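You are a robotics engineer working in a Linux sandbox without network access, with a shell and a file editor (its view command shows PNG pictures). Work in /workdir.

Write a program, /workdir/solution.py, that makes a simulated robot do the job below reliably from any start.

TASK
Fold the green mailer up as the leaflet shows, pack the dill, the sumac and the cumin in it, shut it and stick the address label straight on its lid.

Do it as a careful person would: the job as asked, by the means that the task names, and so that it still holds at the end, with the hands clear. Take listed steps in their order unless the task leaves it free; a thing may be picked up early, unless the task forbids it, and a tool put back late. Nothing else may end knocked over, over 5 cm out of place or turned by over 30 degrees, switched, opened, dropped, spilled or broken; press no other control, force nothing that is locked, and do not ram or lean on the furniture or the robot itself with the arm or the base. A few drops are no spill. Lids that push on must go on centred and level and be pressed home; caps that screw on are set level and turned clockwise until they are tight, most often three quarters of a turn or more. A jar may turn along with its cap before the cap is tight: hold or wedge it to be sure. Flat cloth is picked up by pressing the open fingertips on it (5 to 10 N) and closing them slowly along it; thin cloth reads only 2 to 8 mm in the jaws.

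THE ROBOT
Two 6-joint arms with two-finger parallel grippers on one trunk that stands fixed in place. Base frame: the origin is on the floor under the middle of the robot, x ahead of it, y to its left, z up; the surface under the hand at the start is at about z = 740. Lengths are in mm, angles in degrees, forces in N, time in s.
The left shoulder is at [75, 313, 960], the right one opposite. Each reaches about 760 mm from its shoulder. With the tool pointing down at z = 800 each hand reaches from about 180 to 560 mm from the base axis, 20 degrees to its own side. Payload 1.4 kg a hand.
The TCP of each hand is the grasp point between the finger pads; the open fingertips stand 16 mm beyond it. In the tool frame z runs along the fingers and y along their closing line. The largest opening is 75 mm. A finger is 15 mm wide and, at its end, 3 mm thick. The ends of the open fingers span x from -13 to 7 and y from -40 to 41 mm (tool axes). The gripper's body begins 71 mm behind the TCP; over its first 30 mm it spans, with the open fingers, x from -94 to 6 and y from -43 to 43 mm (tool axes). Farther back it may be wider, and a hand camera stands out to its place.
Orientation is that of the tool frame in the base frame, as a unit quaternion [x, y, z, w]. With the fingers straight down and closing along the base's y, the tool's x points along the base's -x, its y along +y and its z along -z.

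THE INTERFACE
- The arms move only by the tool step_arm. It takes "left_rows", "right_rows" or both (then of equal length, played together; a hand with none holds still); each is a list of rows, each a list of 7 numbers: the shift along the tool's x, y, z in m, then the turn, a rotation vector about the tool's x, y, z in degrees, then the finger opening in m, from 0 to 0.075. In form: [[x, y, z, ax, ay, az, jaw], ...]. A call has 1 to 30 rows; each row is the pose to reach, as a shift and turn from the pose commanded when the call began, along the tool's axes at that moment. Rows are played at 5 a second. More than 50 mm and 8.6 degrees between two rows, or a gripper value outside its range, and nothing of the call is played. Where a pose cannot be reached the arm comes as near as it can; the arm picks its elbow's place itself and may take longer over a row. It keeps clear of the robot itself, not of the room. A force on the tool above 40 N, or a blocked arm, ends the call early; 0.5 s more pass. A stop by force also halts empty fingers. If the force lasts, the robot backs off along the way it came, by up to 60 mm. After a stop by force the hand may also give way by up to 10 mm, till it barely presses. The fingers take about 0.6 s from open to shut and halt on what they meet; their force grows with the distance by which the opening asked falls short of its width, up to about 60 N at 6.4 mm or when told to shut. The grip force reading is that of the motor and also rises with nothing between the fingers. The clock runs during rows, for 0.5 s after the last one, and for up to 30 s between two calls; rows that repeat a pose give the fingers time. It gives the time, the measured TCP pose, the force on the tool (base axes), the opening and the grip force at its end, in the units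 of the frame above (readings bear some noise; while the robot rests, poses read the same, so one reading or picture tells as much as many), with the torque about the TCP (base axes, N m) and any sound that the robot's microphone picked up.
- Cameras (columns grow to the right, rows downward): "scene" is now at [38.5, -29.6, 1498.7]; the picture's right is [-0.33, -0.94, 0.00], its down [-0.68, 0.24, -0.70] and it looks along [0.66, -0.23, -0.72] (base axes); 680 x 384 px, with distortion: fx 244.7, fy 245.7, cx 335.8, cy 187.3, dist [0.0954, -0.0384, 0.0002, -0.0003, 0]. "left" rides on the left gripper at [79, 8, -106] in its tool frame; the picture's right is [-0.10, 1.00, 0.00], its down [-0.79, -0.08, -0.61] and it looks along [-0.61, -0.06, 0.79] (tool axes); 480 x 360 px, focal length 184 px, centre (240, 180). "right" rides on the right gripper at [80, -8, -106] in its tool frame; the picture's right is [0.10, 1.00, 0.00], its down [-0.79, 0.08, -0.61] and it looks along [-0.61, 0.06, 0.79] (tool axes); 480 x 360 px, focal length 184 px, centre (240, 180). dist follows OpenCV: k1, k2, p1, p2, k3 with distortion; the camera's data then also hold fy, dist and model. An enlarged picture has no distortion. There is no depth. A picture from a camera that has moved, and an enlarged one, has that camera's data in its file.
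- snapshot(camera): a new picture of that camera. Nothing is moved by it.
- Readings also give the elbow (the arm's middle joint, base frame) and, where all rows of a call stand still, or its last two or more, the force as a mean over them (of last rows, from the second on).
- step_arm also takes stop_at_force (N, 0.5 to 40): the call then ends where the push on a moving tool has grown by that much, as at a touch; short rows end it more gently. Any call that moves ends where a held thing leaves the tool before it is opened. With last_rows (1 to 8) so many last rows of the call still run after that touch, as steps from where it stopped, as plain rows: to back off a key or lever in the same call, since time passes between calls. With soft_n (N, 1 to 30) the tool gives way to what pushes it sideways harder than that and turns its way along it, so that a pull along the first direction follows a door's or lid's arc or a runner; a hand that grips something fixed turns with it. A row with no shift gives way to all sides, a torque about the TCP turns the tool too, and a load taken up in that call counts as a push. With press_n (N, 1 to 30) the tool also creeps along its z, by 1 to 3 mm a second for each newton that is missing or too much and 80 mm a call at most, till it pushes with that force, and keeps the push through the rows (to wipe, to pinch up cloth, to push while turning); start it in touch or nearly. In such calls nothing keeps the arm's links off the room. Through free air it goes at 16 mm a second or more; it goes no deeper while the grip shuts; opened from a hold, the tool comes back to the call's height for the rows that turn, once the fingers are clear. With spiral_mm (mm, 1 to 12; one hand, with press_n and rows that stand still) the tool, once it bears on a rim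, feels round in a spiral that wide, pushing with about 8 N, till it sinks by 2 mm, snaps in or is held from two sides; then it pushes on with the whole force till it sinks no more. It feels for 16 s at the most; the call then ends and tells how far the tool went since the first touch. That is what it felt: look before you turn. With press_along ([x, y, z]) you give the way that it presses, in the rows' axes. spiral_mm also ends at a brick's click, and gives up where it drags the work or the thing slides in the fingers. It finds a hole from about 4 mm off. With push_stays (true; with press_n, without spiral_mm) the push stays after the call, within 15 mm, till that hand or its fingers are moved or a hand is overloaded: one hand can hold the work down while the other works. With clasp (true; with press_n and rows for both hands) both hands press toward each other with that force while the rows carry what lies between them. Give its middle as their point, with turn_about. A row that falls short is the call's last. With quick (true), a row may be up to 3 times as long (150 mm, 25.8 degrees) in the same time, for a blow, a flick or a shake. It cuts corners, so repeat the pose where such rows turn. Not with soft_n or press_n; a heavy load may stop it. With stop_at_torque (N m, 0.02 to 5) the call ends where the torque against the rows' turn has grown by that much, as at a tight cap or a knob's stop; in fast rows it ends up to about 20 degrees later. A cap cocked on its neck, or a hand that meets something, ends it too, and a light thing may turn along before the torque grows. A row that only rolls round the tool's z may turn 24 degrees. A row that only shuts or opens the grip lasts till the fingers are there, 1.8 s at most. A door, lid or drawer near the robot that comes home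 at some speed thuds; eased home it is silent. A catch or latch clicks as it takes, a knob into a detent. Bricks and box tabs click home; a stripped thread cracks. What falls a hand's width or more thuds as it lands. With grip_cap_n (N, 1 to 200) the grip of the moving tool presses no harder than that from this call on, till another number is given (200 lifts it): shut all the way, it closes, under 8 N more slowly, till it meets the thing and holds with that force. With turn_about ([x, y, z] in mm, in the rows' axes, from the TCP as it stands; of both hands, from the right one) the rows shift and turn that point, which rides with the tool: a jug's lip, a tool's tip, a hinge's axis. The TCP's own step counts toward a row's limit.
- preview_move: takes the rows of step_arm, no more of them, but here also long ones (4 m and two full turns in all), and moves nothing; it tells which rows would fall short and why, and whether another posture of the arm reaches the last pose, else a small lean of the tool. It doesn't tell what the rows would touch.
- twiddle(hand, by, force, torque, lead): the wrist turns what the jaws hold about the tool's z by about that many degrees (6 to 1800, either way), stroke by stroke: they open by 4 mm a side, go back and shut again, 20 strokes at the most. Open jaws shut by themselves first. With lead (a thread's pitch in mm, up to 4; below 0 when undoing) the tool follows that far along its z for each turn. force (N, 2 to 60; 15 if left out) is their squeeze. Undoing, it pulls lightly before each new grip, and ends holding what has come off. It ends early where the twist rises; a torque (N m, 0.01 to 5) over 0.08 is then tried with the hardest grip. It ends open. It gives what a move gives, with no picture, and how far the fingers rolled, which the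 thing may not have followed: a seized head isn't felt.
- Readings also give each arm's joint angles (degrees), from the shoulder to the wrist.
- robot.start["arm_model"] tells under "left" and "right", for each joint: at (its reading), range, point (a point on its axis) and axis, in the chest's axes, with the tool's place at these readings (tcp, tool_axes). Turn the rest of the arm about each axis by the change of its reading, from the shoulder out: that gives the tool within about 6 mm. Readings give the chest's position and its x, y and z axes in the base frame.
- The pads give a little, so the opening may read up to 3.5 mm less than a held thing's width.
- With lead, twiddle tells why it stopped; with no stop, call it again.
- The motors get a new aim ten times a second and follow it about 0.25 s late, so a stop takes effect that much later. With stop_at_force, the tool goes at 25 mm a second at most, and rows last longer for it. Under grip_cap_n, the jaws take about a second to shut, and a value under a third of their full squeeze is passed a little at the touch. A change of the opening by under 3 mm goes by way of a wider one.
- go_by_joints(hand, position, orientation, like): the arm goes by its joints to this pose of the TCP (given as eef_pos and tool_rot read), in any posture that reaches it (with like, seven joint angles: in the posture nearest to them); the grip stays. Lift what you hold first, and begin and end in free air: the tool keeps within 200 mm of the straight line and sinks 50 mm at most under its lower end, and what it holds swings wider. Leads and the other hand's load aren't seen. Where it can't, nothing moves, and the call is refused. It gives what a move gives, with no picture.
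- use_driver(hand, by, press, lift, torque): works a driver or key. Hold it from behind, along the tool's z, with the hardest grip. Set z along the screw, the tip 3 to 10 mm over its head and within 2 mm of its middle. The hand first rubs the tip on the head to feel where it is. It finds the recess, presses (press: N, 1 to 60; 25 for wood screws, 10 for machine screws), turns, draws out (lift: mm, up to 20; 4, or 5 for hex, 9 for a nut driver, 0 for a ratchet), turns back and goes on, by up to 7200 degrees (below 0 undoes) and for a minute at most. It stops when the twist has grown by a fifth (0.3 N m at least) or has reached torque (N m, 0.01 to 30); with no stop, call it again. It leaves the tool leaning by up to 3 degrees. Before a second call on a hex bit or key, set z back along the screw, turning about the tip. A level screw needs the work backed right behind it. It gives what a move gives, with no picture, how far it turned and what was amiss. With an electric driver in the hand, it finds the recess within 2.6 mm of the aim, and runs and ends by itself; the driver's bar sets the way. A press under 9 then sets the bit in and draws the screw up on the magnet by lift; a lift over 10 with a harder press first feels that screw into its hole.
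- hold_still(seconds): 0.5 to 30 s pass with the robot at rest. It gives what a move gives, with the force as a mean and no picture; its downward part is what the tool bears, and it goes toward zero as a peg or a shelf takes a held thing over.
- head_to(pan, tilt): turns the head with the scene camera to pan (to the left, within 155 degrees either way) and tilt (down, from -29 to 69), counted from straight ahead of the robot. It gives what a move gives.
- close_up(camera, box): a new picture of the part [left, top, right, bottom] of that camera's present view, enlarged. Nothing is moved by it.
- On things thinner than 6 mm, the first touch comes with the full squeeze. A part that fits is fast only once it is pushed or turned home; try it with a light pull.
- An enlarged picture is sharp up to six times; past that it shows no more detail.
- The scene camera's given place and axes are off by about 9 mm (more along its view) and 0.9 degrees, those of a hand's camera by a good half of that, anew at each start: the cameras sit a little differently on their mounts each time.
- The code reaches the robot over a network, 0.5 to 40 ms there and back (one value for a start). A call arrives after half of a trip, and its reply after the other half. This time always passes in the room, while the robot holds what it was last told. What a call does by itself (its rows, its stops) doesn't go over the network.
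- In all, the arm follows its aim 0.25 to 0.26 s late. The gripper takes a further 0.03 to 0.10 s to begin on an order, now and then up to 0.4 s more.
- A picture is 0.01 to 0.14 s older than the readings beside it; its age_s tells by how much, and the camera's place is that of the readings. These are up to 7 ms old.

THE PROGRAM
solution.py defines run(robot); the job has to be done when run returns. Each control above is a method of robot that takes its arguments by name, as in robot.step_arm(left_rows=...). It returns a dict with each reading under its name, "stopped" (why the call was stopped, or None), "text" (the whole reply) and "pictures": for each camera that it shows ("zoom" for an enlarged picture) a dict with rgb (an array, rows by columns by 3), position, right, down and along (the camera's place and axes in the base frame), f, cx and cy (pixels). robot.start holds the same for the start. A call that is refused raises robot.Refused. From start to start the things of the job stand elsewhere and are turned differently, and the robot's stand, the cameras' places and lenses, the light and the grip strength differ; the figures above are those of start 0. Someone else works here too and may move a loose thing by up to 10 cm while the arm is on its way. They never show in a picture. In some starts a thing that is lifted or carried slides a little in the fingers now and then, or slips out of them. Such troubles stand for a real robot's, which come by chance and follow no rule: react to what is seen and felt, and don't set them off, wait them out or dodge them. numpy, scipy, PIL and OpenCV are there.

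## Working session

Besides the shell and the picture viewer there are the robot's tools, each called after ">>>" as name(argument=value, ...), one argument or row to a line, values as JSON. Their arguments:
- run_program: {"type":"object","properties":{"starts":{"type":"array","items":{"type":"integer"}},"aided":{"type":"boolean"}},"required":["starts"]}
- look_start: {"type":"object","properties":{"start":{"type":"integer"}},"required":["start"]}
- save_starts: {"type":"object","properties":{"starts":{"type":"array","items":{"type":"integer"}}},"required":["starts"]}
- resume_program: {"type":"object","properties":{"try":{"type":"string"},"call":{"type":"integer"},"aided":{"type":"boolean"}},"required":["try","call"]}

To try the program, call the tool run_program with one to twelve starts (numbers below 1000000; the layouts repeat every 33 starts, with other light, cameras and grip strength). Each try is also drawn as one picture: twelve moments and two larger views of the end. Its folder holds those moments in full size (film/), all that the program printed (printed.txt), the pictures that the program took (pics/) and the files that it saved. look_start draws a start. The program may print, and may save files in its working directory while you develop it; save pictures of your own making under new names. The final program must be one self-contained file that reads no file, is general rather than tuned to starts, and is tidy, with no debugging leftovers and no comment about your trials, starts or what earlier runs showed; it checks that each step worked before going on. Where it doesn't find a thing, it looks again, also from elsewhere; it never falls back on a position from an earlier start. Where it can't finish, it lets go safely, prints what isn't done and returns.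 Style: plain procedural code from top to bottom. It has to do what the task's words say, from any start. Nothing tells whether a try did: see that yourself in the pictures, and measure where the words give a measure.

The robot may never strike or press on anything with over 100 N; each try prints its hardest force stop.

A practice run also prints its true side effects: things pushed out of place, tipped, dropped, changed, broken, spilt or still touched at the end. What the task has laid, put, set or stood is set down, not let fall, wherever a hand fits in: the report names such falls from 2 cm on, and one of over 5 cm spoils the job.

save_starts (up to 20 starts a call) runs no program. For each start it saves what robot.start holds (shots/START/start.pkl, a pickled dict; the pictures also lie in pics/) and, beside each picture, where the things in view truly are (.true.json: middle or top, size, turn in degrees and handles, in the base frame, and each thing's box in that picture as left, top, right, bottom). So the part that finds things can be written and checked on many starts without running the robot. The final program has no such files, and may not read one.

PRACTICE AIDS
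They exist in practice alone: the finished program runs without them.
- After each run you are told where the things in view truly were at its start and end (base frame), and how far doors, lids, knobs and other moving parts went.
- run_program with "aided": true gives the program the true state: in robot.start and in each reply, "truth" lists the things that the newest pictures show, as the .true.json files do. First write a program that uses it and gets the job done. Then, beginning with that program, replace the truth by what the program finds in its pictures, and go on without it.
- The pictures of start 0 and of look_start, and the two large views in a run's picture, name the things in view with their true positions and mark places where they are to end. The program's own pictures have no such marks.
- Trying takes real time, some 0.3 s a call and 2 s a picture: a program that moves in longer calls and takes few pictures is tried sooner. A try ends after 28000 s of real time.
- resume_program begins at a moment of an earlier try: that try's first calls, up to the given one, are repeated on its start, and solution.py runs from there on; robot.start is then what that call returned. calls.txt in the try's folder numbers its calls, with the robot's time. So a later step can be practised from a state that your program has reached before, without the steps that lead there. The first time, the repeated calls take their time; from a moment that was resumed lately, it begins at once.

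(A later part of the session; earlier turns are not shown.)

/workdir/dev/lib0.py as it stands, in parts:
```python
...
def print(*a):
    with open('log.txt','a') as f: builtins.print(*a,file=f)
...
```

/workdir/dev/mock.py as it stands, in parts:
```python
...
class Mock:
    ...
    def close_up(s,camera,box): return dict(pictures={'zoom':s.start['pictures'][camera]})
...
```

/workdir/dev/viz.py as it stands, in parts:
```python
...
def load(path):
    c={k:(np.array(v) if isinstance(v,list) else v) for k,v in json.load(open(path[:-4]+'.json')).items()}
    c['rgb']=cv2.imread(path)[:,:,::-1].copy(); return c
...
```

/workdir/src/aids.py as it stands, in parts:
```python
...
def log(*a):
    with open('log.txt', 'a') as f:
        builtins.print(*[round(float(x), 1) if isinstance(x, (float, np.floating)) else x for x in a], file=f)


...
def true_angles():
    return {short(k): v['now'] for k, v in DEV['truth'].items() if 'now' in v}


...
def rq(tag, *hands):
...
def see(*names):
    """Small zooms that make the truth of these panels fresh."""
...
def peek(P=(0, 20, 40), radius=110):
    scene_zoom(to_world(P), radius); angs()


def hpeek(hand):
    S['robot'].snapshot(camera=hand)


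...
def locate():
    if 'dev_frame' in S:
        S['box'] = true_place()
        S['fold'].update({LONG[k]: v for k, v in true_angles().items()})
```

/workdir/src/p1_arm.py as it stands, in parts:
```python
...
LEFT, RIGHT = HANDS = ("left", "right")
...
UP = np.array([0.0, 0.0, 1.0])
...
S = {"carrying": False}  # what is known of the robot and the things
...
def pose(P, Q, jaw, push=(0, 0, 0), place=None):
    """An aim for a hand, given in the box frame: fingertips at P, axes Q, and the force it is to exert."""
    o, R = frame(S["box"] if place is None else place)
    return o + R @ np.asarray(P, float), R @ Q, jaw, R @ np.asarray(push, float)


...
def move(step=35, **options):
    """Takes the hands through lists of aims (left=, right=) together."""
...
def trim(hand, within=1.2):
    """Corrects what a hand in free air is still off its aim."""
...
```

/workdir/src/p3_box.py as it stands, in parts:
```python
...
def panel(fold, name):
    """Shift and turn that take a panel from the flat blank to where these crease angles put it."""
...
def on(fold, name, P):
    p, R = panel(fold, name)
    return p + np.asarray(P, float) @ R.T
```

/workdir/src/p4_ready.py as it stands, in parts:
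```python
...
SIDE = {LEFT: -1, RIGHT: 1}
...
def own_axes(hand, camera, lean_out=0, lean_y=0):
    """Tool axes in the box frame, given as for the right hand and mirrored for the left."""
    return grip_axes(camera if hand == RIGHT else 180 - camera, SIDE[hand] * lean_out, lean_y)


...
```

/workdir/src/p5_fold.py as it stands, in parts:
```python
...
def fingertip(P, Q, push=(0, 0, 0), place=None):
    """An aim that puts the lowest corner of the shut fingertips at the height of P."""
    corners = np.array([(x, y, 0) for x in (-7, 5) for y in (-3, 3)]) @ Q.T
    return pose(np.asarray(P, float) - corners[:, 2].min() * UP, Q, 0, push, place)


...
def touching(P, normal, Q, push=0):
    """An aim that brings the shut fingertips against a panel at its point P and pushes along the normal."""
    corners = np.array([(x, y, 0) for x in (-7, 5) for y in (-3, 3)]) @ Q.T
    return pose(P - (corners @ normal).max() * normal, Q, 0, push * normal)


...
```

```bash
cd /workdir && cat src/p2_see.py src/p4_ready.py
```

```text
# ---------------------------------------------------------------- cameras

def project(cam, P):
    d = np.asarray(P, float) - cam["position"]
    depth = np.maximum(d @ cam["along"], 1.0)
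    a, b = d @ cam["right"] / depth, d @ cam["down"] / depth
    if "dist" in cam:
        k1, k2, p1, p2, k3 = cam["dist"]
        r = np.minimum(a * a + b * b, 2.5)
        g = 1 + k1 * r + k2 * r ** 2 + k3 * r ** 3
        a, b = a * g + 2 * p1 * a * b + p2 * (r + 2 * a * a), b * g + p1 * (r + 2 * b * b) + 2 * p2 * a * b
    return np.stack([cam["cx"] + cam["f"] * a, cam["cy"] + cam.get("fy", cam["f"]) * b], -1)


def sample(image, uv):
    uv = (uv - 0.5).astype(np.float32)
    return cv2.remap(image, uv[..., 0], uv[..., 1], cv2.INTER_LINEAR, borderMode=cv2.BORDER_CONSTANT)


def axes_of(cam):
    return np.column_stack([cam["right"], cam["down"], cam["along"]])


def placed(cam, position, axes):
    return dict(cam, position=position, right=axes[:, 0], down=axes[:, 1], along=axes[:, 2])


def shifted(cam, x):
    return placed(cam, cam["position"] + x[:3], turn(*x[3:]) @ axes_of(cam))


def scene_view():
    S["wide"] = S["robot"].snapshot(camera="scene")["pictures"]["scene"]
    return shifted(S["wide"], S["head"])


def scene_zoom(P, radius):
    """An enlarged picture from the head of what lies within radius of the point P."""
    cam = shifted(S["wide"], S["head"])
    height, width = cam["rgb"].shape[:2]
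    u, v = project(cam, P)
    down = min(height / 2, radius * cam["f"] / np.linalg.norm(P - cam["position"]))
    across = down * width / height
    u, v = np.clip(u, across, width - across), np.clip(v, down, height - down)
    reply = S["robot"].close_up(camera="scene", box=[int(u - across), int(v - down), int(u + across), int(v + down)])
    note_picture(reply)
    return shifted(reply["pictures"]["zoom"], S["head"])


def hand_view(hand):
    cam = S["robot"].snapshot(camera=hand)["pictures"][hand]
    return on_hand(hand, cam, joints(hand)), cam


def on_hand(hand, cam, q, cal=None):
    """The hand's camera where the calibration puts it."""
    cal = S["cal"][hand] if cal is None else cal
    p, R = true_chain(hand, q, cal)[:2]
    offset, axes = S["mount"][hand]
    return placed(cam, p + R @ (offset + cal[12:15]), R @ turn(*cal[15:18]) @ axes)


def from_above(cam, z, scale):
    """The picture laid flat at height z: rows run along x and columns along y, from (100, -700) on."""
    x, y = np.meshgrid(np.arange(100, 900, scale), np.arange(-700, 700, scale), indexing="ij")
    return sample(cam["rgb"], project(cam, np.stack([x, y, np.full_like(x, z)], -1).astype(float))).astype(np.float32)


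def greenness(rgb):
    return (rgb[..., 1] - rgb[..., 0]) / (rgb[..., 1] + rgb[..., 0] + 10)


# ---------------------------------------------------------------- the flat blank

CARD = 2.8
HALF_OUTLINE = [
    [(0, -87.5), (5.5, -89), (9.5, -93), (11, -98.5), (89.5, -98.5), (89.5, -96.5), (106, -96), (131, -81),
     (131, -52.5), (127.5, -49)],
    [(131, -47.7), (145.7, -47.7), (145.7, -43.5), (202.5, -40.5), (202.5, -12)],
    [(202.5, 12), (202.5, 40.5), (145.7, 43.5), (145.7, 47.7), (131, 47.7)],
    [(127.5, 49), (131, 52.5), (131, 81.5), (106, 96.5), (96, 96.7)],
    [(94, 104.5), (100, 108), (112, 119), (125, 139), (125, 166), (82.5, 181), (82.5, 188)],
    [(77, 189), (77, 213), (75.3, 221.5), (70.7, 228.3), (64, 232.8), (56, 234.5), (0, 234.5)]]


def blank_polygon():
    half = np.array([p for part in HALF_OUTLINE for p in part], float)
    both = np.vstack([half, half[::-1] * [-1, 1]])
    return np.c_[both, np.zeros(len(both))]


def blank_outline():
    """Points along the blank's rim and their outward normals."""
    points, normals = [], []
    for part in HALF_OUTLINE:
        for a, b in zip(np.array(part[:-1], float), np.array(part[1:], float)):
            count, d = int(np.linalg.norm(b - a) / 5), unit(b - a)
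            for k in range(count):
                x, y = a + (b - a) * (k + 0.5) / count
                points += [(x, y, 0), (-x, y, 0)]
                normals += [(d[1], -d[0], 0), (-d[1], -d[0], 0)]
    return np.array(points), np.array(normals)


def find_rim(cam, place, reach):
    """Looks for the blank's rim within reach pixels of where it is expected.

    Gives the rim points (box frame) that were found, their pixels and the rim's normals in the picture.
    """
    P, N = blank_outline()
    P[:, 2] = np.where(((to_box(cam["position"], place) - P) * N).sum(1) > 0, 0, CARD)
    height, width = cam["rgb"].shape[:2]
    uv = project(cam, to_world(P, place))
    along = project(cam, to_world(P + np.cross(UP, N), place)) - uv
    normal = along[:, ::-1] * [1, -1] / (np.linalg.norm(along, axis=1)[:, None] + 1e-9)
    normal *= np.sign(((project(cam, to_world(P + N, place)) - uv) * normal).sum(1))[:, None]
    s = np.arange(-reach - 5, reach + 5.1, 0.5)
    profile = sample(cam["rgb"].astype(np.float32), uv[:, None] + s[None, :, None] * normal[:, None])
    red, green = profile[..., 0], greenness(profile)
    lit = profile[..., 1] > 45
    if lit.sum() < 200:
        return P[:0], uv[:0], normal[:0]
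    table, card = np.percentile(green[lit], [15, 85])
    k = np.arange(10, len(s) - 10)
    fits = (np.maximum(green[:, k - 6], green[:, k - 10]) > table + 0.55 * (card - table))
    fits &= (green[:, k + 5] < table + 0.3 * (card - table)) & (red[:, k + 5] > 1.3 * red[:, k - 6])
    score = (red[:, k + 2] - red[:, k - 2]) * fits
    best, i = (score * (1 - 0.5 * np.abs(s[k]) / (reach + 1))).argmax(1), np.arange(len(P))
    near = k[best][:, None] + np.arange(-3, 4)
    weight = np.maximum(red[i[:, None], near + 1] - red[i[:, None], near - 1], 0) ** 2 + 1e-6
    found = uv + ((weight * s[near]).sum(1) / weight.sum(1))[:, None] * normal
    ok = (score[i, best] > 8) & (found > 6).all(1) & (found < [width - 6, height - 6]).all(1)
    ok &= (to_world(P, place) - cam["position"]) @ cam["along"] > 30
    return P[ok], found[ok], normal[ok]


def fit_camera(cam, place, reaches):
    """The camera's shift and turn that lay the blank's rim on the picture, and how many points agree."""
    x, agree = np.zeros(6), 0
    for reach in reaches:
        P, found, normal = find_rim(shifted(cam, x), place, reach)
        if len(P) < 20:
            return x, 0

        def misfit(x):
            return ((project(shifted(cam, x), to_world(P, place)) - found) * normal).sum(1)

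        prior = np.array([0.03, 0.03, 0.03, 0.1, 0.1, 0.1]) * reach / 25
        x = least_squares(lambda x: np.r_[misfit(x), x * prior], x, loss="cauchy", f_scale=max(0.4, reach / 6)).x
        agree = (np.abs(misfit(x)) < 1).sum()
    return x, agree


def fit_blank(cam, place, reaches):
    """The place of the flat blank near a guess, and how many rim points agree."""
    place, agree = np.array(place, float), 0
    for reach in reaches:
        P, found, normal = find_rim(cam, place, reach)
        if len(P) < 20:
            return place, 0

        def misfit(x):
            return ((project(cam, to_world(P, x)) - found) * normal).sum(1)

        place = least_squares(misfit, place, loss="cauchy", f_scale=max(0.4, reach / 6)).x
        agree = (np.abs(misfit(place)) < 1).sum()
    return place, agree


def search_blank(cam):
    """The rough place of the flat blank anywhere on the table, and the share of it that looks green."""
    top = from_above(cam, TABLE, 4)
    green = greenness(top)
    table = np.median(green[top[..., 1] > 60])
    mask = ((green > table + 0.16) & (top[..., 1] > 30)).astype(np.float32)
    mask = cv2.copyMakeBorder(mask, 65, 65, 65, 65, cv2.BORDER_CONSTANT)
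    best = (-1, None)
    for yaw in range(-180, 180, 4):
        shape = np.zeros((131, 131), np.float32)
        corners = (blank_polygon() @ turn(0, 0, yaw).T)[:, 1::-1] / 4 + 65
        cv2.fillPoly(shape, [np.round(corners * 16).astype(np.int32)], 1, shift=4)
        weights = (2 * shape - cv2.dilate(shape, np.ones((9, 9)))) / shape.sum()
        _, share, _, (column, row) = cv2.minMaxLoc(cv2.matchTemplate(mask, weights, cv2.TM_CCORR))
        if share > best[0]:
            best = share, np.array([100 + 4.0 * row, -700 + 4.0 * column, yaw])
    return best[1], best[0]


def find_table_edge(cam, near):
    """The table's front edge as x = a + b y, from the step in brightness on the robot's side of the place near."""
    x, y = np.meshgrid(np.arange(150, near[0] - 40, 1.0), np.arange(-280, 281, 10.0) + near[1])
    rgb = sample(cam["rgb"].astype(np.float32), project(cam, np.stack([x, y, np.full_like(x, TABLE)], -1)))
    bright = np.log(cv2.blur(rgb[..., 0], (3, 1)) + 10)
    rise = np.clip(bright[:, 6:] - bright[:, :-6], 0, 0.5) * (bright[:, 6:] > np.percentile(bright[:, -30:], 60) - 0.5)
    best = (-1, None)
    for slope in np.arange(-0.3, 0.301, 0.004):
        columns = np.arange(rise.shape[1]) + np.round(slope * (y[:, :1] - near[1])).astype(int)
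        inside = (columns >= 0) & (columns < rise.shape[1])
        score = (np.take_along_axis(rise, np.clip(columns, 0, rise.shape[1] - 1), 1) * inside).mean(0)
        score = np.convolve(score, [0.2] * 5, "same")
        if score.max() > best[0]:
            best = score.max(), np.array([153 + score.argmax() - slope * near[1], slope])
    return best[1], best[0]


# ---------------------------------------------------------------- calibration of an arm

def fingertips(hand, shots):
    """The pixels of the two open fingertips in the hand's camera."""
    image = np.percentile([cam["rgb"][..., 1] for cam, _, _ in shots], 75, axis=0).astype(np.float32)
    cam, tips = placed(shots[0][0], *S["mount"][hand]), []
    for y in (-38.5, 38.5):
        guess = project(cam, [5, y, TIP])
        along = unit(guess - project(cam, [0, y, 0]))
        across = np.array([-along[1], along[0]])
        s, t = np.meshgrid(np.arange(-30, 22, 0.25), np.arange(-24, 24, 0.25), indexing="ij")
        patch = sample(image, guess + s[..., None] * along + t[..., None] * across)
        dark = patch < (np.percentile(patch[:40], 15) + np.percentile(patch[-60:], 30)) / 2
        labels = cv2.connectedComponents(dark.astype(np.uint8))[1]
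        finger = labels == np.bincount(labels[:8][dark[:8]], minlength=2).argmax()
        end = np.nonzero(finger.sum(1) >= 8)[0].max()
        tips.append(guess + s[end, 0] * along + t[0][finger[end - 4]].mean() * across)
    return np.array(tips)


def fit_arm(hand, shots, tips=None):
    """Fits the arm's calibration to where the blank shows its camera to have been. Gives each shot's misfit."""
    spread = np.r_[[3] * 6, 12, 12, 4, [1] * 3, [4] * 3, [0.5] * 3, [0.4] * 3]
    usual = np.r_[np.zeros(18), 0.4, 0, 0]
    offset, axes = S["mount"][hand]

    def misfits(cal):
        out = []
        for cam, q, seen in shots:
            guess = on_hand(hand, cam, q, cal)
            spin = turn_of(axes_of(seen) @ axes_of(guess).T)
            slip = seen["position"] + 150 * seen["along"] - guess["position"] - 150 * guess["along"]
            out.append(np.r_[slip, 4 * spin])
        return np.array(out)

    def residuals(cal):
        out = np.r_[(misfits(cal) * weights[:, None]).ravel(), 0.7 * (cal - usual) / spread]
        if tips is None:
            return out
        cam = placed(shots[0][0], offset + cal[12:15], turn(*cal[15:18]) @ axes)
        return np.r_[out, 3 * (project(cam, [[5.8, -38.5, 15.3], [5.8, 38.5, 15.3]]) - tips).ravel()]

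    cal, weights = S["cal"][hand], np.ones(len(shots))
    for _ in range(2 if tips is None else 5):
        r = residuals(cal)
        J = np.array([(residuals(cal + 0.01 * e) - r) / 0.01 for e in np.eye(len(cal))]).T
        cal = cal - np.linalg.lstsq(J, r, rcond=None)[0]
        weights = 1 / np.sqrt(1 + (misfits(cal) ** 2).sum(1) / 9)
    S["cal"][hand] = cal
    return np.linalg.norm(misfits(cal), axis=1)


# ---------------------------------------------------------------- getting ready

SIDE = {LEFT: -1, RIGHT: 1}
SQUARE = turn(0, 0, -90)
SURVEY = [(0, 10, 0, 60, 30, 120), (-45, 20, -10, 40, -10, 90), (-90, 0, -15, 0, 0, 70), (-130, 15, -10, -50, 0, 80),
          (-90, 45, 0, 30, 10, 90), (-90, 55, -10, -40, 60, 90), (-45, 0, -30, 0, 40, 80), (0, 0, -35, 40, 20, 80),
          (0, 35, 0, 120, 40, 80), (20, 20, -20, 100, 120, 70), (50, 15, 0, 60, 80, 80), (0, 0, 15, 40, -40, 70)]


def own_axes(hand, camera, lean_out=0, lean_y=0):
    """Tool axes in the box frame, given as for the right hand and mirrored for the left."""
    return grip_axes(camera if hand == RIGHT else 180 - camera, SIDE[hand] * lean_out, lean_y)


def parked(hand, jaw=75):
    return np.array([290, -SIDE[hand] * 400, 930.0]), SQUARE @ own_axes(hand, -40), jaw, np.zeros(3)


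def settle(hand):
    """Sends the arm by its joints to its aim, so that the commanded pose is known exactly."""
    p, R = command(hand, S["aim"][hand])
    S["reply"] = S["robot"].go_by_joints(hand=hand, position=p.tolist(),
                                         orientation=Rotation.from_matrix(R).as_quat().tolist())
    S["sent"][hand] = p, R


def wake_up():
    start = S["robot"].start
    S.update(reply=start, head=np.zeros(6), box=np.array([400, 0, -90.0]),
             model={}, cal={}, mount={}, sent={}, aim={}, q={}, lead={}, bias={}, fold={})
    for hand in HANDS:
        S["model"][hand] = arm_model(start, hand)
        S["cal"][hand] = np.r_[np.zeros(18), 0.4, 0, 0]
        (p, R), cam = reading(hand), start["pictures"][hand]
        S["mount"][hand] = R.T @ (cam["position"] - p), R.T @ axes_of(cam)
        take_over(hand, 75)
    S["reply"] = S["robot"].head_to(pan=0, tilt=62)
    move(step=45, left=[parked(LEFT)], right=[parked(RIGHT)])
    for hand in HANDS:
        settle(hand)


def find_flat_blank():
    cam = scene_view()
    place, share = search_blank(cam)
    if share < 0.4:
        raise Trouble("the flat mailer was not found")
    S["box"] = fit_blank(cam, place, (8, 4, 3))[0]
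    zoom = scene_zoom(to_world([0, 60, 0]), 200)
    S["box"] = fit_blank(zoom, S["box"], (20, 10, 5, 3))[0]
    return zoom


def survey():
    """Finds the blank, and sets the head's camera right by the blank's known size."""
    zoom = find_flat_blank()
    S["head"] = S["head"] + fit_camera(zoom, S["box"], (6, 4, 3))[0]
    S["edge"] = find_table_edge(shifted(S["wide"], S["head"]), S["box"])[0]
    note_frame()


def calibration_shot(hand, shots):
    cam, raw = hand_view(hand)
    x, agree = fit_camera(cam, S["box"], (40, 25, 12, 6, 3, 3) if len(shots) < 4 else (18, 10, 5, 3))
    if agree > 60:
        shots.append((raw, joints(hand), shifted(cam, x)))
        fit_arm(hand, shots)


def finish_calibration(hand, shots):
    misfit = fit_arm(hand, shots, fingertips(hand, shots))
    log(hand, len(misfit), misfit.mean(), misfit.max(), S["cal"][hand][12:15])


def calibrate_arms():
    """Each hand looks at the blank from many sides, which shows where its readings are off."""
    middle = np.array([np.clip(S["box"][0], 385, 430), np.clip(S["box"][1], -60, 60), -90])
    for hand in HANDS:
        shots = []
        for camera, lean_out, lean_y, x, y, z in SURVEY:
            aim = pose([SIDE[hand] * x, y, z], own_axes(hand, camera, lean_out, lean_y), 75, place=middle)
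            if solve(hand, aim[0], aim[1], S["q"][hand])[1] < 1:
                move(step=45, **{hand: [aim, aim]})
                calibration_shot(hand, shots)
        finish_calibration(hand, shots)
        move(step=45, **{hand: [parked(hand)]})
```

```bash
cd /workdir && cat dev/build.py dev/l.sh dev/mock2.py dev/mockx.py dev/chk.py dev/geo.py; ls runs | tail -12; ls runs/004_start1/pics runs/005_start1/pics
```

```text
"""build.py stage1,stage2,... [run folder prefix:mark]  -> solution.py (dev build)"""
import sys,glob,pickle,py_compile,os
os.chdir('/workdir')
src=''.join(open(f).read() for f in sorted(glob.glob('src/p[0-8]*.py')))+open('src/aids.py').read()
if os.path.exists('src/x.py'): src+='\n\n'+open('src/x.py').read()
res=None
if len(sys.argv)>2:
    d,m=sys.argv[2].split(':'); d=sorted(glob.glob('runs/%s*'%d))[-1]; res=pickle.load(open('%s/mark_%s.pkl'%(d,m),'rb'))
    print('resume try',d.split('/')[1],'call',res[0])
st=sys.argv[1]
if '..' in st or st=='all':
    ns={}; exec(src,ns); names=[f.__name__ for f in ns['STEPS']]
    out=[]
    for s in st.split(','):
        if s=='all': out+=names
        elif '..' in s:
            a,b=s.split('..'); out+=names[names.index(a) if a else 0:names.index(b)+1 if b else None]
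        else: out.append(s)
    st=','.join(out)
src+='\n\ndef run(robot):\n    dev_run(robot, [%s], %r)\n'%(st,res)
open('solution.py','w').write(src); py_compile.compile('solution.py'); os.system('date')
#!/bin/bash
# l.sh [from-mark] [cols] [scale]: logs of the last run's tries, montage of their pictures
cd /workdir; date; n=$(ls runs | tail -1 | cut -d_ -f1)
for d in runs/${n}_*; do echo "##### $d"; python3 - "$d" "$1" <<'P'
import re,sys
s=open(sys.argv[1]+'/log.txt').read()
if sys.argv[2] and 'MARK '+sys.argv[2] in s: s=s[s.index('=== MARK '+sys.argv[2]):]
s=re.sub(r'\n {4,}',' | ',s); s=re.sub(r' +',' ',s).replace('[ ','[').replace(' ]',']'); s=re.sub(r'(\d)\.(?=[ \]])',r'\1',s).replace('-0 ','0 ').replace('-0]','0]')
print('\n'.join(l[:600] for l in s.split('\n')))
P
done
fs=$(for d in runs/${n}_*; do ls $d/pics/*.png | grep -v -E '/000_' | grep -E "${PAT:-zoom}" | tail -${N:-4}; done); [ -n "$fs" ] && python3 dev/mont.py /tmp/m.png ${2:-4} ${3:-0.6} $fs
"""dry run of the dev build on a kinematic stand-in: mock2.py start [start ...]"""
import sys
src=open('/workdir/dev/mock.py').read().split("if __name__")[0]; exec(src)
LAY=pickle.load(open('/workdir/dev/layouts.pkl','rb'))
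class M2(Mock):
    def go_by_joints(s,hand,position,orientation): s.c[hand]=(np.array(position),Rot.from_quat(orientation).as_matrix()); return s.reply()
os.makedirs('/tmp/mock',exist_ok=True); os.chdir('/tmp/mock')
for st in map(int,sys.argv[1:]):
    os.system('rm -f *'); ns={}; exec(open('/workdir/solution.py').read(),ns); m=M2(st); del m.start['truth']; m.r.pop('truth'); Z=ns['S']
    def survey(): Z['box']=LAY[st]['place'].astype(float); Z['edge']=np.array([LAY[st]['edge'][0],0.]); Z['wide']=m.start['pictures']['scene']
    def nop(*a,**k): pass
    ns['survey']=survey
    for k in('calibration_shot','finish_calibration','locate_flat','locate','rq','peek','hpeek','trim'): ns[k]=nop
    def mark(name): print('  --',name,m.n) if len(sys.argv)==2 else 0
    ns['mark']=mark
    if os.path.exists('/workdir/dev/mockx.py'): exec(open('/workdir/dev/mockx.py').read())
    print('START',st); ns['run'](m); print('calls',m.n,'clock',round(m.r['clock']),flush=True)
    os.system('grep -A12 -E "Traceback|File " log.txt | tail -12; grep -E "UNREACH|TROUBLE" log.txt | head -8')
def mark(name):
    if len(sys.argv)==2: print('  --',name,m.n)
    Z['fold'].update({'raise_lid':{'back':43},'raise_front':{'front':60},'crease_front':{'front':84},'crease_back':{'back':84}}.get(name,{}))
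ns['mark']=mark
ns['see']=nop; ns['angs']=nop; ns['scene_zoom']=nop; ns['true_angles']=lambda:{'lwt':90,'rwt':90}
"""offline checks with the real code base: exec this file"""
import sys,pickle,glob,builtins
sys.path.insert(0,'/workdir/dev')
import geo
for f in sorted(glob.glob('/workdir/src/p[0-8]*.py'))+['/workdir/src/aids.py']: exec(open(f).read())
log=print
def note_miss(*a): pass
_st=pickle.load(open('/workdir/shots/27/start.pkl','rb'))
S.update(reply=_st,model={h:arm_model(_st,h) for h in HANDS},cal={h:np.r_[np.zeros(18),.4,0,0] for h in HANDS},box=np.array([372,20,-90.]),fold={},edge=np.array([270,0.]))
SHORT={v:k for k,v in LONG.items()}
def ik(h,aim):
    best=None; d=aim[0]-S['model'][h]['point'][0]; a=np.degrees(np.arctan2(d[1],d[0]))
    for j6 in(0,-80,80):
        q,e=solve(h,aim[0],aim[1],np.array([a,40,90,45,90,j6]))
        if best is None or e<best[1]: best=(q,e)
        if e<.2: break
    return best
def caps(h,q):
    P,Q,p,ax=true_chain(h,q); w=P+Q@[-44,0,-110]; s=np.sign((p[5]-p[4])@ax[4]) or 1
    return [('fore',p[2],p[3],38),('wrist',p[3],p[4],45),('yawm',p[4]-ax[4]*30,p[4]+ax[4]*80*s,35),('roll',p[5],w,34),('camc',P+Q@[-20,0,-125],P+Q@[88,0,-118],24),('bodyc',P+Q@[-70,0,-90],P+Q@[-20,0,-90],40)]
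def segpts(a,b): return a+np.linspace(0,1,10)[:,None]*(b-a)
def cardpts(A):
    out={}
    for k,(p,R) in geo.panel_poses(A).items():
        V=geo.BP[k][::2]; out[k]=p+np.vstack([segpts(a,b) for a in V for b in V])@R.T
    return out
def check(fold,lim=18,show=None,**aims):
    A={SHORT.get(k,k):v for k,v in fold.items()}; B=frame(S['box'])[1]
    H={h[0].upper():(to_box(a[0]),B.T@a[1],a[2]) for h,a in aims.items()}
    D=geo.dists(A,H,lim); seen={}
    for x,a,b in D: seen.setdefault((a[0],a[1:4] in('tip',),b[0] if b[0] in 'LR' else b),'%s-%s %.0f'%(a,b,x))
    out=list(seen.values()); C={}; CP=cardpts(A)
    for h,a in aims.items():
        q,e=ik(h,a); C[h]=caps(h,q)
        if e>1: out.append('%s IK %.0f %s'%(h,e,q.round(0)))
        for n,u,v,r in C[h]:
            P=segpts(u,v); g=np.linalg.norm(np.maximum(np.c_[P[:,0]-160,np.abs(P[:,1])-440,P[:,2]-880],0),axis=1).min()-r
            if g<12: out.append('%s-platform %.0f'%(h[0]+n,g))
            if n in('camc','bodyc'): continue
            g=min((np.linalg.norm(to_box(P)[:,None]-V,axis=2).min()-r,k) for k,V in CP.items())
            if g[0]<lim+12: out.append('%s-%s %.0f'%(h[0]+n,g[1],g[0]))
    if len(C)==2:
        g=min((np.linalg.norm(segpts(a[1],a[2])[:,None]-segpts(b[1],b[2]),axis=2).min()-a[3]-b[3],a[0],b[0]) for a in C[LEFT] for b in C[RIGHT])
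        if g[0]<40: out.append('arms %.0f %s %s'%g)
    if show is not None: show.append(geo.draw(A,H))
    return ', '.join(out)
"""offline geometry: hands, blank, distances, drawing (box frame)"""
import numpy as np, cv2
from scipy.spatial import ConvexHull
from scipy.spatial.transform import Rotation as Rot
def rv(x): return Rot.from_rotvec(np.radians(x)).as_matrix()
def boxv(x,y,z): return np.array([(a,b,c) for a in x for b in y for c in z],float)
def sect(secs,s): return np.array([(x,s*y,z) for z,x0,t in secs for x in(x0,5) for y in(0,t)],float)
def cyl(r,z0,z1,x=0): return np.array([(x+r*np.cos(a),r*np.sin(a),z) for a in np.arange(12)*np.pi/6 for z in(z0,z1)])
HP={}
for s,n in((1,'p'),(-1,'m')):
    HP['tip'+n]=sect([(16,-7,3),(-10,-30,6)],s); HP['fin'+n]=sect([(-10,-30,6),(-30,-48,13),(-65,-90,22),(-71,-90,22)],s)
HP['body']=boxv((-94,6),(-43,43),(-101,-71)); HP['motor']=cyl(30,-185,-101,-44)
HP['conn']=boxv((-98,-70),(-16,16),(-135,-101))
HP['cam']=boxv((-16,16),(-16,16),(-16,16))@rv([0,-38,0]).T+[88,0,-118]; HP['stalk']=boxv((-20,85),(-14,14),(-135,-119))
T=2.8
POLY={'base':[(-93,-46.5),(93,-46.5),(93,46.5),(-93,46.5)],'fw':[(-89.5,-98.5),(89.5,-98.5),(89.5,-46.5),(-89.5,-46.5)],
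 'bw':[(-89.5,99),(89.5,99),(89.5,46.5),(-89.5,46.5)],'lid':[(-81.7,99),(81.7,99),(81.7,188),(-81.7,188)],
 'tuck':[(s*x,y) for s in(1,-1) for x,y in((77,188),(77,213),(70.7,228.3),(56,234.5))]}
HINGE={'fw':('base',(0,-46.5),(-1,0,0)),'bw':('base',(0,46.5),(1,0,0)),'lid':('bw',(0,99),(1,0,0)),'tuck':('lid',(0,188),(1,0,0))}
for s,n in((1,'r'),(-1,'l')):
    for k,par,x,pl in(('fe','fw',89.5,[(89.5,-96.5),(106,-96),(131,-81),(131,-49),(89.5,-49)]),('be','bw',89.5,[(89.5,96.5),(106,96.5),(131,81),(131,49),(89.5,49)]),
        ('ow','base',93,[(93,-47.7),(145.7,-47.7),(145.7,47.7),(93,47.7)]),('wt',n+'ow',145.7,[(145.7,-43.5),(152.8,-43.2),(152.8,43.2),(145.7,43.5)]),
        ('iw',n+'wt',152.8,[(152.8,-43.2),(202.5,-40.5),(202.5,40.5),(152.8,43.2)]),('wg','lid',81.7,[(81.7,181),(125,166),(125,139),(112,119),(100,108),(81.7,101.5)])):
        POLY[n+k]=[(s*a,b) for a,b in pl]; HINGE[n+k]=(par,(s*x,0),(0,-s,0))
BP={k:np.array([(x,y,z) for x,y in v for z in(0,T)],float) for k,v in POLY.items()}
def panel_poses(A):
    out={'base':(np.zeros(3),np.eye(3))}
    for k,(par,(x,y),ax) in HINGE.items():
        p,R=out[par]; Q=rv(np.array(ax)*A.get(k,0)); o=np.array([x,y,T/2]); out[k]=(p+R@(o-Q@o),R@Q)
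    return out
def on(A,k,P):
    p,R=panel_poses(A)[k]; return p+R@np.array(P,float)
PARTS={**{'L'+k:v for k,v in HP.items()},**{'R'+k:v for k,v in HP.items()},**BP}
FACES={}
for k,v in PARTS.items():
    H=ConvexHull(v); f={}
    for s,e in zip(H.simplices,H.equations): f.setdefault(tuple(e.round(3)),set()).update(s)
    FACES[k]=[]
    for e,s in f.items():
        s=list(s); P=v[s]; c=P.mean(0); a=(P[0]-c)/np.linalg.norm(P[0]-c); b=np.cross(e[:3],a)
        FACES[k].append((np.array(e[:3]),P[np.argsort(np.arctan2((P-c)@b,(P-c)@a))]))
NRM={k:np.array([n for n,_ in f]) for k,f in FACES.items()}; EDG={}
for k,f in FACES.items():
    e=np.vstack([P-np.roll(P,1,0) for _,P in f]); e/=np.linalg.norm(e,axis=1)[:,None]; keep=[]
    for x in e:
        if all(abs(x@y)<0.995 for y in keep): keep.append(x)
    EDG[k]=np.array(keep)
def poses(A,hands):
    """hands: {'L':(tip,R,jaw)} tip = tool point (0,0,16) in the box frame"""
    out=dict(panel_poses(A)) if A is not None else {}
    for h,(t,R,j) in hands.items():
        p=np.array(t,float)-16*R[:,2]
        for k in HP: out[h+k]=(p+R[:,1]*j/2*({'p':1,'m':-1}[k[-1]] if k[:3] in('tip','fin') else 0),R)
    return out
def dists(A,hands,lim=25):
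    P=poses(A,hands)
    V={k:p+PARTS[k]@R.T for k,(p,R) in P.items()}; lo={k:v.min(0) for k,v in V.items()}; hi={k:v.max(0) for k,v in V.items()}; out=[]
    def d(a,b):
        if max((lo[a]-hi[b]).max(),(lo[b]-hi[a]).max())>lim: return
        c=np.cross((EDG[a]@P[a][1].T)[:,None],EDG[b]@P[b][1].T).reshape(-1,3); n=np.linalg.norm(c,axis=1); c=c[n>.02]/n[n>.02,None]
        w=(V[a][:,None]-V[b]).reshape(-1,3); w=w[(w*w).sum(1).argmin()]
        ax=np.vstack([NRM[a]@P[a][1].T,NRM[b]@P[b][1].T,c,w/(np.linalg.norm(w)+1e-9)+1e-9]); x,y=V[a]@ax.T,V[b]@ax.T
        g=np.maximum(x.min(0)-y.max(0),y.min(0)-x.max(0)).max()
        if g<lim: out.append((round(float(g),1),a,b))
    for h in hands:
        for k in HP:
            if A is not None:
                for b in BP: d(h+k,b)
            z=(P[h+k][0]+PARTS[h+k]@P[h+k][1].T)[:,2].min()
            if z<lim: out.append((round(float(z),1),h+k,'table'))
    if len(hands)==2:
        for a in HP:
            for b in HP: d('L'+a,'R'+b)
    return sorted(out)
def brief(D,n=8):
    seen={}
    for x,a,b in D:
        key=(a[0],b[0] if b[0] in 'LR' else b)
        seen.setdefault(key,'%s-%s %.1f'%(a,b,x))
    return ', '.join(list(seen.values())[:n])
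def draw(A,hands,az=-60,el=30,sc=1.3,c=(0,20,50),size=(520,440),txt=''):
    P=poses(A,hands); W,H=size
    f=np.array([np.cos(np.radians(el))*np.cos(np.radians(az)),np.cos(np.radians(el))*np.sin(np.radians(az)),np.sin(np.radians(el))])
    r=np.array([-np.sin(np.radians(az)),np.cos(np.radians(az)),0]); u=np.cross(f,r)
    im=np.full((H,W,3),225,np.uint8); Z=np.full((H,W),-1e9); yy,xx=np.mgrid[:H,:W]
    for k,(p,R) in P.items():
        col=np.array((200,110,70) if k[0]=='L' else (70,90,210) if k[0]=='R' else (90,170,90))
        for n,F in FACES[k]:
            n=R@n
            if n@f<=1e-3: continue
            Q=p+F@R.T-c; uv=np.c_[W/2+sc*Q@r,H/2-sc*Q@u]; m=np.zeros((H,W),np.uint8)
            pts=(uv*16).astype(np.int32); cv2.fillConvexPoly(m,pts,1,shift=4); cv2.polylines(m,[pts],True,2,shift=4); i=m>0
            z=np.clip((Q[0]@n-(n@r)*(xx[i]-W/2)/sc+(n@u)*(yy[i]-H/2)/sc)/(n@f),(Q@f).min(),(Q@f).max())
            ok=z>Z[i]; a,b=yy[i][ok],xx[i][ok]; Z[a,b]=z[ok]
            im[a,b]=(col*(0.65+0.35*(n@np.array([.3,-.4,.86])))*np.where(m[a,b]==2,.5,1)[:,None]).clip(0,255)
    cv2.putText(im,txt,(4,14),0,.45,(0,0,0),1); return im
def sheet(ims,cols=3,fn='/tmp/g.png'):
    ims=ims+[ims[0]*0]*(-len(ims)%cols); cv2.imwrite(fn,np.vstack([np.hstack(ims[i:i+cols]) for i in range(0,len(ims),cols)]))
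029_start19
029_start27
030_start27
031_start27
032_start27
033_start27
033_start9
034_start27
035_start27
036_start27
037_start27
038_start27
runs/004_start1/pics:
000_left.json
000_left.png
000_right.json
000_right.png
000_scene.json
000_scene.png
002_scene.json
002_scene.png
003_zoom.json
003_zoom.png
004_zoom.json
004_zoom.png
005_zoom.json
005_zoom.png
006_zoom.json
006_zoom.png
007_zoom.json
007_zoom.png
009_zoom.json
009_zoom.png
010_zoom.json
010_zoom.png
011_zoom.json
011_zoom.png

runs/005_start1/pics:
000_left.json
000_left.png
000_right.json
000_right.png
000_scene.json
000_scene.png
002_scene.json
002_scene.png
003_zoom.json
003_zoom.png
004_scene.json
004_scene.png
005_zoom.json
005_zoom.png
009_scene.json
009_scene.png
010_zoom.json
010_zoom.png
013_scene.json
013_scene.png
014_zoom.json
014_zoom.png
016_scene.json
016_scene.png
017_zoom.json
017_zoom.png
019_scene.json
019_scene.png
020_zoom.json
020_zoom.png
023_scene.json
023_scene.png
024_zoom.json
024_zoom.png
```

View /workdir/runs/005_start1/pics/003_zoom.png

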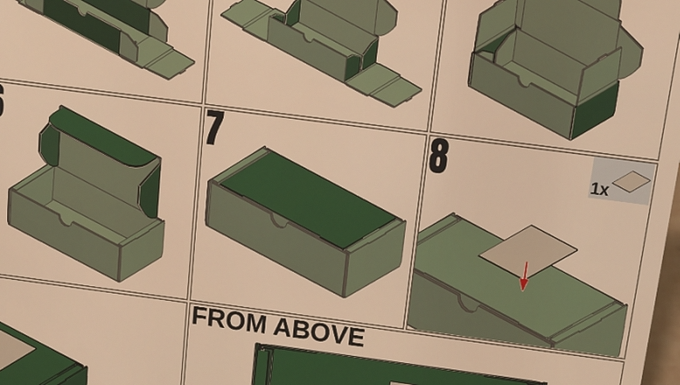

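```bash
cd /workdir && cat runs/037_start27/log.txt | cut -c1-260; ls runs/037_start27 runs/037_start27/pics; cat runs/037_start27/printed.txt | tail -5
```

```text
#163 t292 hold R[60 -47 24] e[-1 3 -2] F[1 -1 17] op1.9 g58
      rfe=86 rbe=14 lfe=83 lbe=77 bw=68 fw=87 lid=8 tuck=2 box[389 29 -89]
#165 t299 lifted L[-223 -14 7] e[-1 -2 0] F[1 -1 1] R[60 -53 51] e[0 0 -1] F[-2 2 -3] op1.9 g58
      fw=62 box[391 25 -93] off[4 2 -4] z16 tilt13
#167 t302 under L[-187 -15 18] e[1 -3 1] F[-2 1 -4] R[61 -44 24] e[1 3 -2] F[3 -3 12] op2.0 g58
      liw=5 lwt=6 low=10 fw=87 box[398 24 -91] off[4 9 -2]
      off[4 9 -2]
#169 t306 up L[-117 -23 77] e[2 -1 1] F[-2 2 -2] op55.4 g0 R[58 -49 24] e[1 3 -2] F[2 -1 13] op2.0 g58
      liw=7 lwt=8 lfe=88 low=82 lbe=86
  #170 TEXT stopped in row 27 (left hand): the held thing left the tool; the commanded pose is now the measured one
  #170 STOPPED stopped in row 27 (left hand): the held thing left the tool; the commanded pose is now the measured one
#171 t313 rolled L[-90 -9 20] e[-1 3 2] F[-3 -2 7] op9.2 g6 R[58 -48 25] e[0 4 -1] F[1 0 3] op1.9 g58
      liw=107 lwt=73 low=90 lbe=90
=== MARK roll_left 172 t313
#173 t314 press L[-89 -9 16] e[0 3 2] F[-3 -2 9] op9.5 g6
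      liw=105 lwt=75
#175 t315 press L[-90 -9 16] e[-1 3 2] F[1 1 12] op8.5 g34
#177 t316 press L[-90 -9 15] e[-1 3 5] F[-2 -3 22] op8.5 g34
      lfe=90
#179 t317 press L[-90 -9 15] e[-1 3 5] F[-1 -3 21] op8.5 g34
#181 t318 press L[-91 -9 13] e[-2 3 7] F[-3 -8 28] op8.5 g34
=== MARK pinched 182 t318
#183 t319 open L[-89 -10 6] e[0 2 0] F[0 1 3] op29.7 g0
      liw=103
=== MARK click_left 184 t319
runs/037_start27:
calls.txt
film
film.png
log.txt
mark_click_left.pkl
mark_pinched.pkl
mark_roll_left.pkl
pics
printed.txt
solution.py

runs/037_start27/pics:
205_zoom.json
205_zoom.png
209_zoom.json
209_zoom.png
211_zoom.json
211_zoom.png
213_zoom.json
213_zoom.png
215_zoom.json
215_zoom.png
217_zoom.json
217_zoom.png
219_zoom.json
219_zoom.png
222_zoom.json
222_zoom.png
```

```bash
cd /workdir && python3 dev/mont.py /tmp/m.png 2 1.0 runs/037_start27/pics/209_zoom.png runs/037_start27/pics/211_zoom.png runs/037_start27/pics/219_zoom.png runs/037_start27/pics/222_zoom.png; cat dev/mont.py; ls shots/27 shots/27/pics; python3 -c "
import json
t=json.load(open('/workdir/shots/27/pics/000_scene.true.json'))
t=t['things'] if isinstance(t,dict) else t
for x in t: print(x)
" | cut -c1-330
```

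```text
import sys,cv2,numpy as np
# usage: mont.py out cols scale files...
out,cols,sc=sys.argv[1],int(sys.argv[2]),float(sys.argv[3]); fs=sys.argv[4:]
ims=[]
for f in fs:
    im=cv2.imread(f); 
    im=cv2.resize(im,(int(680*sc),int(680*sc*im.shape[0]/im.shape[1])),interpolation=cv2.INTER_AREA if sc<1 else cv2.INTER_CUBIC)
    cv2.putText(im,f.split('/')[-1][:-4],(3,14),0,0.5,(0,255,255),1); ims.append(im)
rows=[]
for i in range(0,len(ims),cols):
    r=ims[i:i+cols]; H=max(x.shape[0] for x in r)
    r=[np.pad(x,((0,H-x.shape[0]),(0,0),(0,0))) for x in r]
    r+= [np.zeros_like(r[0])]*(cols-len(r)); rows.append(np.hstack(r))
cv2.imwrite(out,np.vstack(rows))
shots/27:
pics
start.pkl

shots/27/pics:
000_left.json
000_left.png
000_left.true.json
000_right.json
000_right.png
000_right.true.json
000_scene.json
000_scene.png
000_scene.true.json
{'name': 'green mailer', 'centre': [412.0, 40.0, 741.0], 'size': [186.0, 93.0, 3.0], 'yaw': -95.0, 'tilt': 0, 'foot_top_z': [740.0, 743.0], 'box': [303, 205, 371, 244]}
{'name': 'dill', 'centre': [583.0, 469.0, 759.0], 'size': [42.0, 42.0, 22.0], 'yaw': 109.0, 'tilt': 0, 'foot_top_z': [748.0, 770.0], 'box': [206, 156, 221, 169]}
{'name': 'green mailer inside', 'top': [416.0, 40.0, 743.0], 'size': [142.0, 66.0], 'yaw': -95.0}
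{'name': 'sumac', 'centre': [503.0, 441.0, 759.0], 'size': [42.0, 42.0, 22.0], 'yaw': 109.0, 'tilt': 0, 'foot_top_z': [748.0, 770.0], 'box': [205, 176, 221, 191]}
{'name': 'cumin', 'centre': [422.0, 414.0, 759.0], 'size': [42.0, 42.0, 22.0], 'yaw': 109.0, 'tilt': 0, 'foot_top_z': [748.0, 770.0], 'box': [204, 199, 221, 214]}
{'name': 'address label', 'centre': [474.0, -328.0, 815.0], 'size': [50.0, 70.0, 0.0], 'yaw': -94.0, 'tilt': 0, 'foot_top_z': [815.0, 816.0], 'box': [463, 192, 486, 217]}
{'name': 'label feeder', 'centre': [521.0, -331.0, 777.0], 'size': [120.0, 118.0, 75.0], 'yaw': -94.0, 'tilt': 0, 'foot_top_z': [740.0, 815.0], 'box': [441, 172, 497, 221]}
{'name': 'green mailer right inner wall', 'centre': [397.0, -138.0, 741.0], 'handles': [[395.0, -156.0, 741.0]], 'moves': 'turns', 'axis': [-1.0, 0.09, 0.0], 'pivot': [399.0, -112.0, 741.0], 'now': 0.0, 'shut_open': [90.0, 0.0], 'box': [389, 219, 409, 249]}
{'name': 'green mailer right wall top', 'centre': [399.0, -109.0, 741.0], 'moves': 'turns', 'axis': [-1.0, 0.09, 0.0], 'pivot': [400.0, -105.0, 741.0], 'now': -0.0, 'shut_open': [90.0, 0.0], 'box': [386, 219, 391, 247]}
{'name': 'white parcel board', 'centre': [503.0, 441.0, 744.0], 'size': [120.0, 260.0, 8.0], 'yaw': 109.0, 'tilt': 0, 'foot_top_z': [740.0, 748.0], 'box': [192, 152, 236, 226]}
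{'name': 'green mailer right outer wall', 'centre': [402.0, -79.0, 741.0], 'moves': 'turns', 'axis': [-1.0, 0.09, 0.0], 'pivot': [404.0, -53.0, 741.0], 'now': -0.0, 'shut_open': [90.0, 0.0], 'box': [367, 215, 389, 248]}
{'name': 'green mailer right front ear', 'centre': [332.0, -63.0, 741.0], 'handles': [[334.0, -78.0, 741.0]], 'moves': 'turns', 'axis': [-1.0, 0.09, 0.0], 'pivot': [331.0, -43.0, 741.0], 'now': -0.0, 'shut_open': [90.0, 0.0], 'box': [364, 244, 381, 262]}
{'name': 'green mailer right back ear', 'centre': [474.0, -75.0, 741.0], 'handles': [[469.0, -90.0, 741.0]], 'moves': 'turns', 'axis': [-1.0, 0.09, 0.0], 'pivot': [478.0, -56.0, 741.0], 'now': 0.0, 'shut_open': [90.0, 0.0], 'box': [370, 201, 385, 216]}
```

View /tmp/m.png

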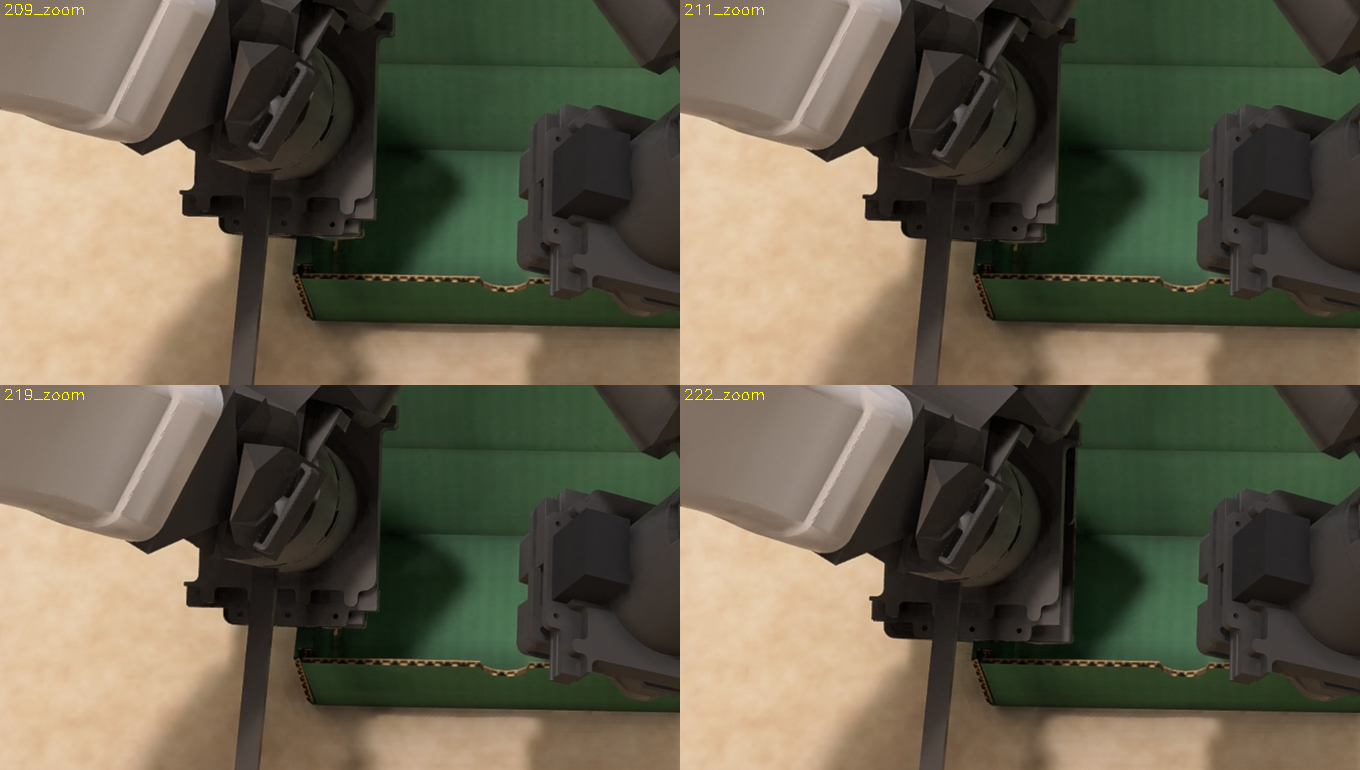

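```bash
cd /workdir && grep -h TEXT runs/*/log.txt | sed 's/#[0-9]* //; s/[0-9.]\+/N/g' | sort | uniq -c | sort -rn | head -12; tail -4 runs/037_start27/calls.txt; grep -il -E "click|thud|sound|heard" runs/*/printed.txt runs/*/calls.txt runs/*/log.txt | head
cat > src/x.py <<'E'
def behind_wall(hand, angle, x=68, push=0, y=78):
    fold = {"back": angle}
    n = panel(fold, "back")[1][:, 2]
    return touching(on(fold, "back", [SIDE[hand] * x, y, 0]), n, own_axes(hand, -90, 52, np.clip(98 - angle, 0, 20)), push)


def fine():
    a = true_angles(); log('   ', {k: a[k] for k in ('low', 'lwt', 'liw', 'lfe', 'lbe', 'fw', 'bw')}, [k for k in S["reply"] if not k.startswith(("left", "right"))][3:])


def exp():
    hand, holder = LEFT, RIGHT
    tip, R, jaw, push = S["aim"][hand]
    move(step=15, left=[(tip - 70 * R[:, 2], R, 30, 0 * push), pose([-200, -30, 120], own_axes(hand, -60, 20, -10), 0)])
    locate(); rq("free", hand); peek((-85, 20, 35), 60); see("back", "front"); fine()
    move(left=[pose([-45, -5, 75], own_axes(hand, 180, -15, -15), 75)])
    hpeek(hand); S["robot"].close_up(camera=hand, box=[140, 100, 340, 250])
    Q = own_axes(hand, -90, 20, -22)
    move(left=[fingertip([-89, -5, z], Q) for z in (90, 66)]); trim(hand)
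    for f in (3, 12, 22):
        move(step=4, left=[fingertip([-89, -5, 56], Q, -f * UP)] * 3)
        rq("top", hand); peek((-85, 20, 35), 60); fine()
    move(step=25, left=[fingertip([-89, -5, 80], Q), pose([-160, 0, 90], own_axes(hand, -90, 50, 0), 0), behind_wall(hand, 50, 160), behind_wall(hand, 50)])
    peek((-85, 20, 35), 60); fine()
    for angle, f in ((80, 2), (92, 4), (95, 10)):
        move(step=6, left=[behind_wall(hand, angle, push=f)])
        rq("wall", *HANDS); peek((-60, 20, 35), 80); see("back"); fine()
    move(step=25, left=[behind_wall(hand, 50), behind_wall(hand, 50, 160), pose([-160, 0, 90], own_axes(hand, -90, 50, 0), 0)])
    peek((-85, 20, 35), 60); see("back"); fine()
    move(left=[fingertip([-89, -5, z], Q) for z in (90, 66)]); trim(hand)
    move(step=4, left=[fingertip([-89, -5, 56], Q, -15 * UP)] * 3)
    rq("top", hand); peek((-85, 20, 35), 60); fine()
    move(step=25, left=[fingertip([-89, -5, 80], Q), pose([-180, 0, 90], own_axes(hand, -90, 30, 0), 0)])
    peek((-85, 20, 35), 60); see("back"); fine()
E
python3 dev/build.py exp 037_start27:click_left
```

```text
     18 TEXT stops so far: N, the hardest at N N
     15   TEXT left hand out of reach, approached as far as the arm can: row N (row N: the arm would meet the other arm; short by N mm and N degrees)
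     14   TEXT right hand out of reach, approached as far as the arm can: row N (row N: the arm would meet the other arm; short by N mm and N degrees)
     10 TEXT stopped in row N (left hand): the force on the tool passed its limit at N N (the readings are from after the stop); the commanded pose is now the measured one
      8   TEXT the right forearm leant on something, up to N N
      2 TEXT stopped in row N (right hand): the force on the tool passed its limit at N N (the readings are from after the stop); the commanded pose is now the measured one
      2   TEXT stopped in row N (left hand): the held thing left the tool; the commanded pose is now the measured one
      1 TEXT stopped in row N (right hand): the held thing left the tool; the commanded pose is now the measured one
      1 TEXT right hand out of reach, approached as far as the arm can: row N (row N: the arm would meet the robot's body; short by N mm and N degrees)
      1 TEXT left hand out of reach, approached as far as the arm can: row N (row N: the arm would meet the other arm; short by N mm and N degrees)
      1   TEXT stopped in row N (left hand): the force on the tool passed its limit at N N (the readings are from after the stop); the commanded pose is now the measured one
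      1   TEXT heard: thud
181 318.0 s step_arm
182 318.0 s close_up
183 319.2 s step_arm
184 319.2 s close_up
runs/033_start9/log.txt
runs/037_start27/log.txt
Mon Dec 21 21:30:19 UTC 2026
resume try 037_start27 call 184
```

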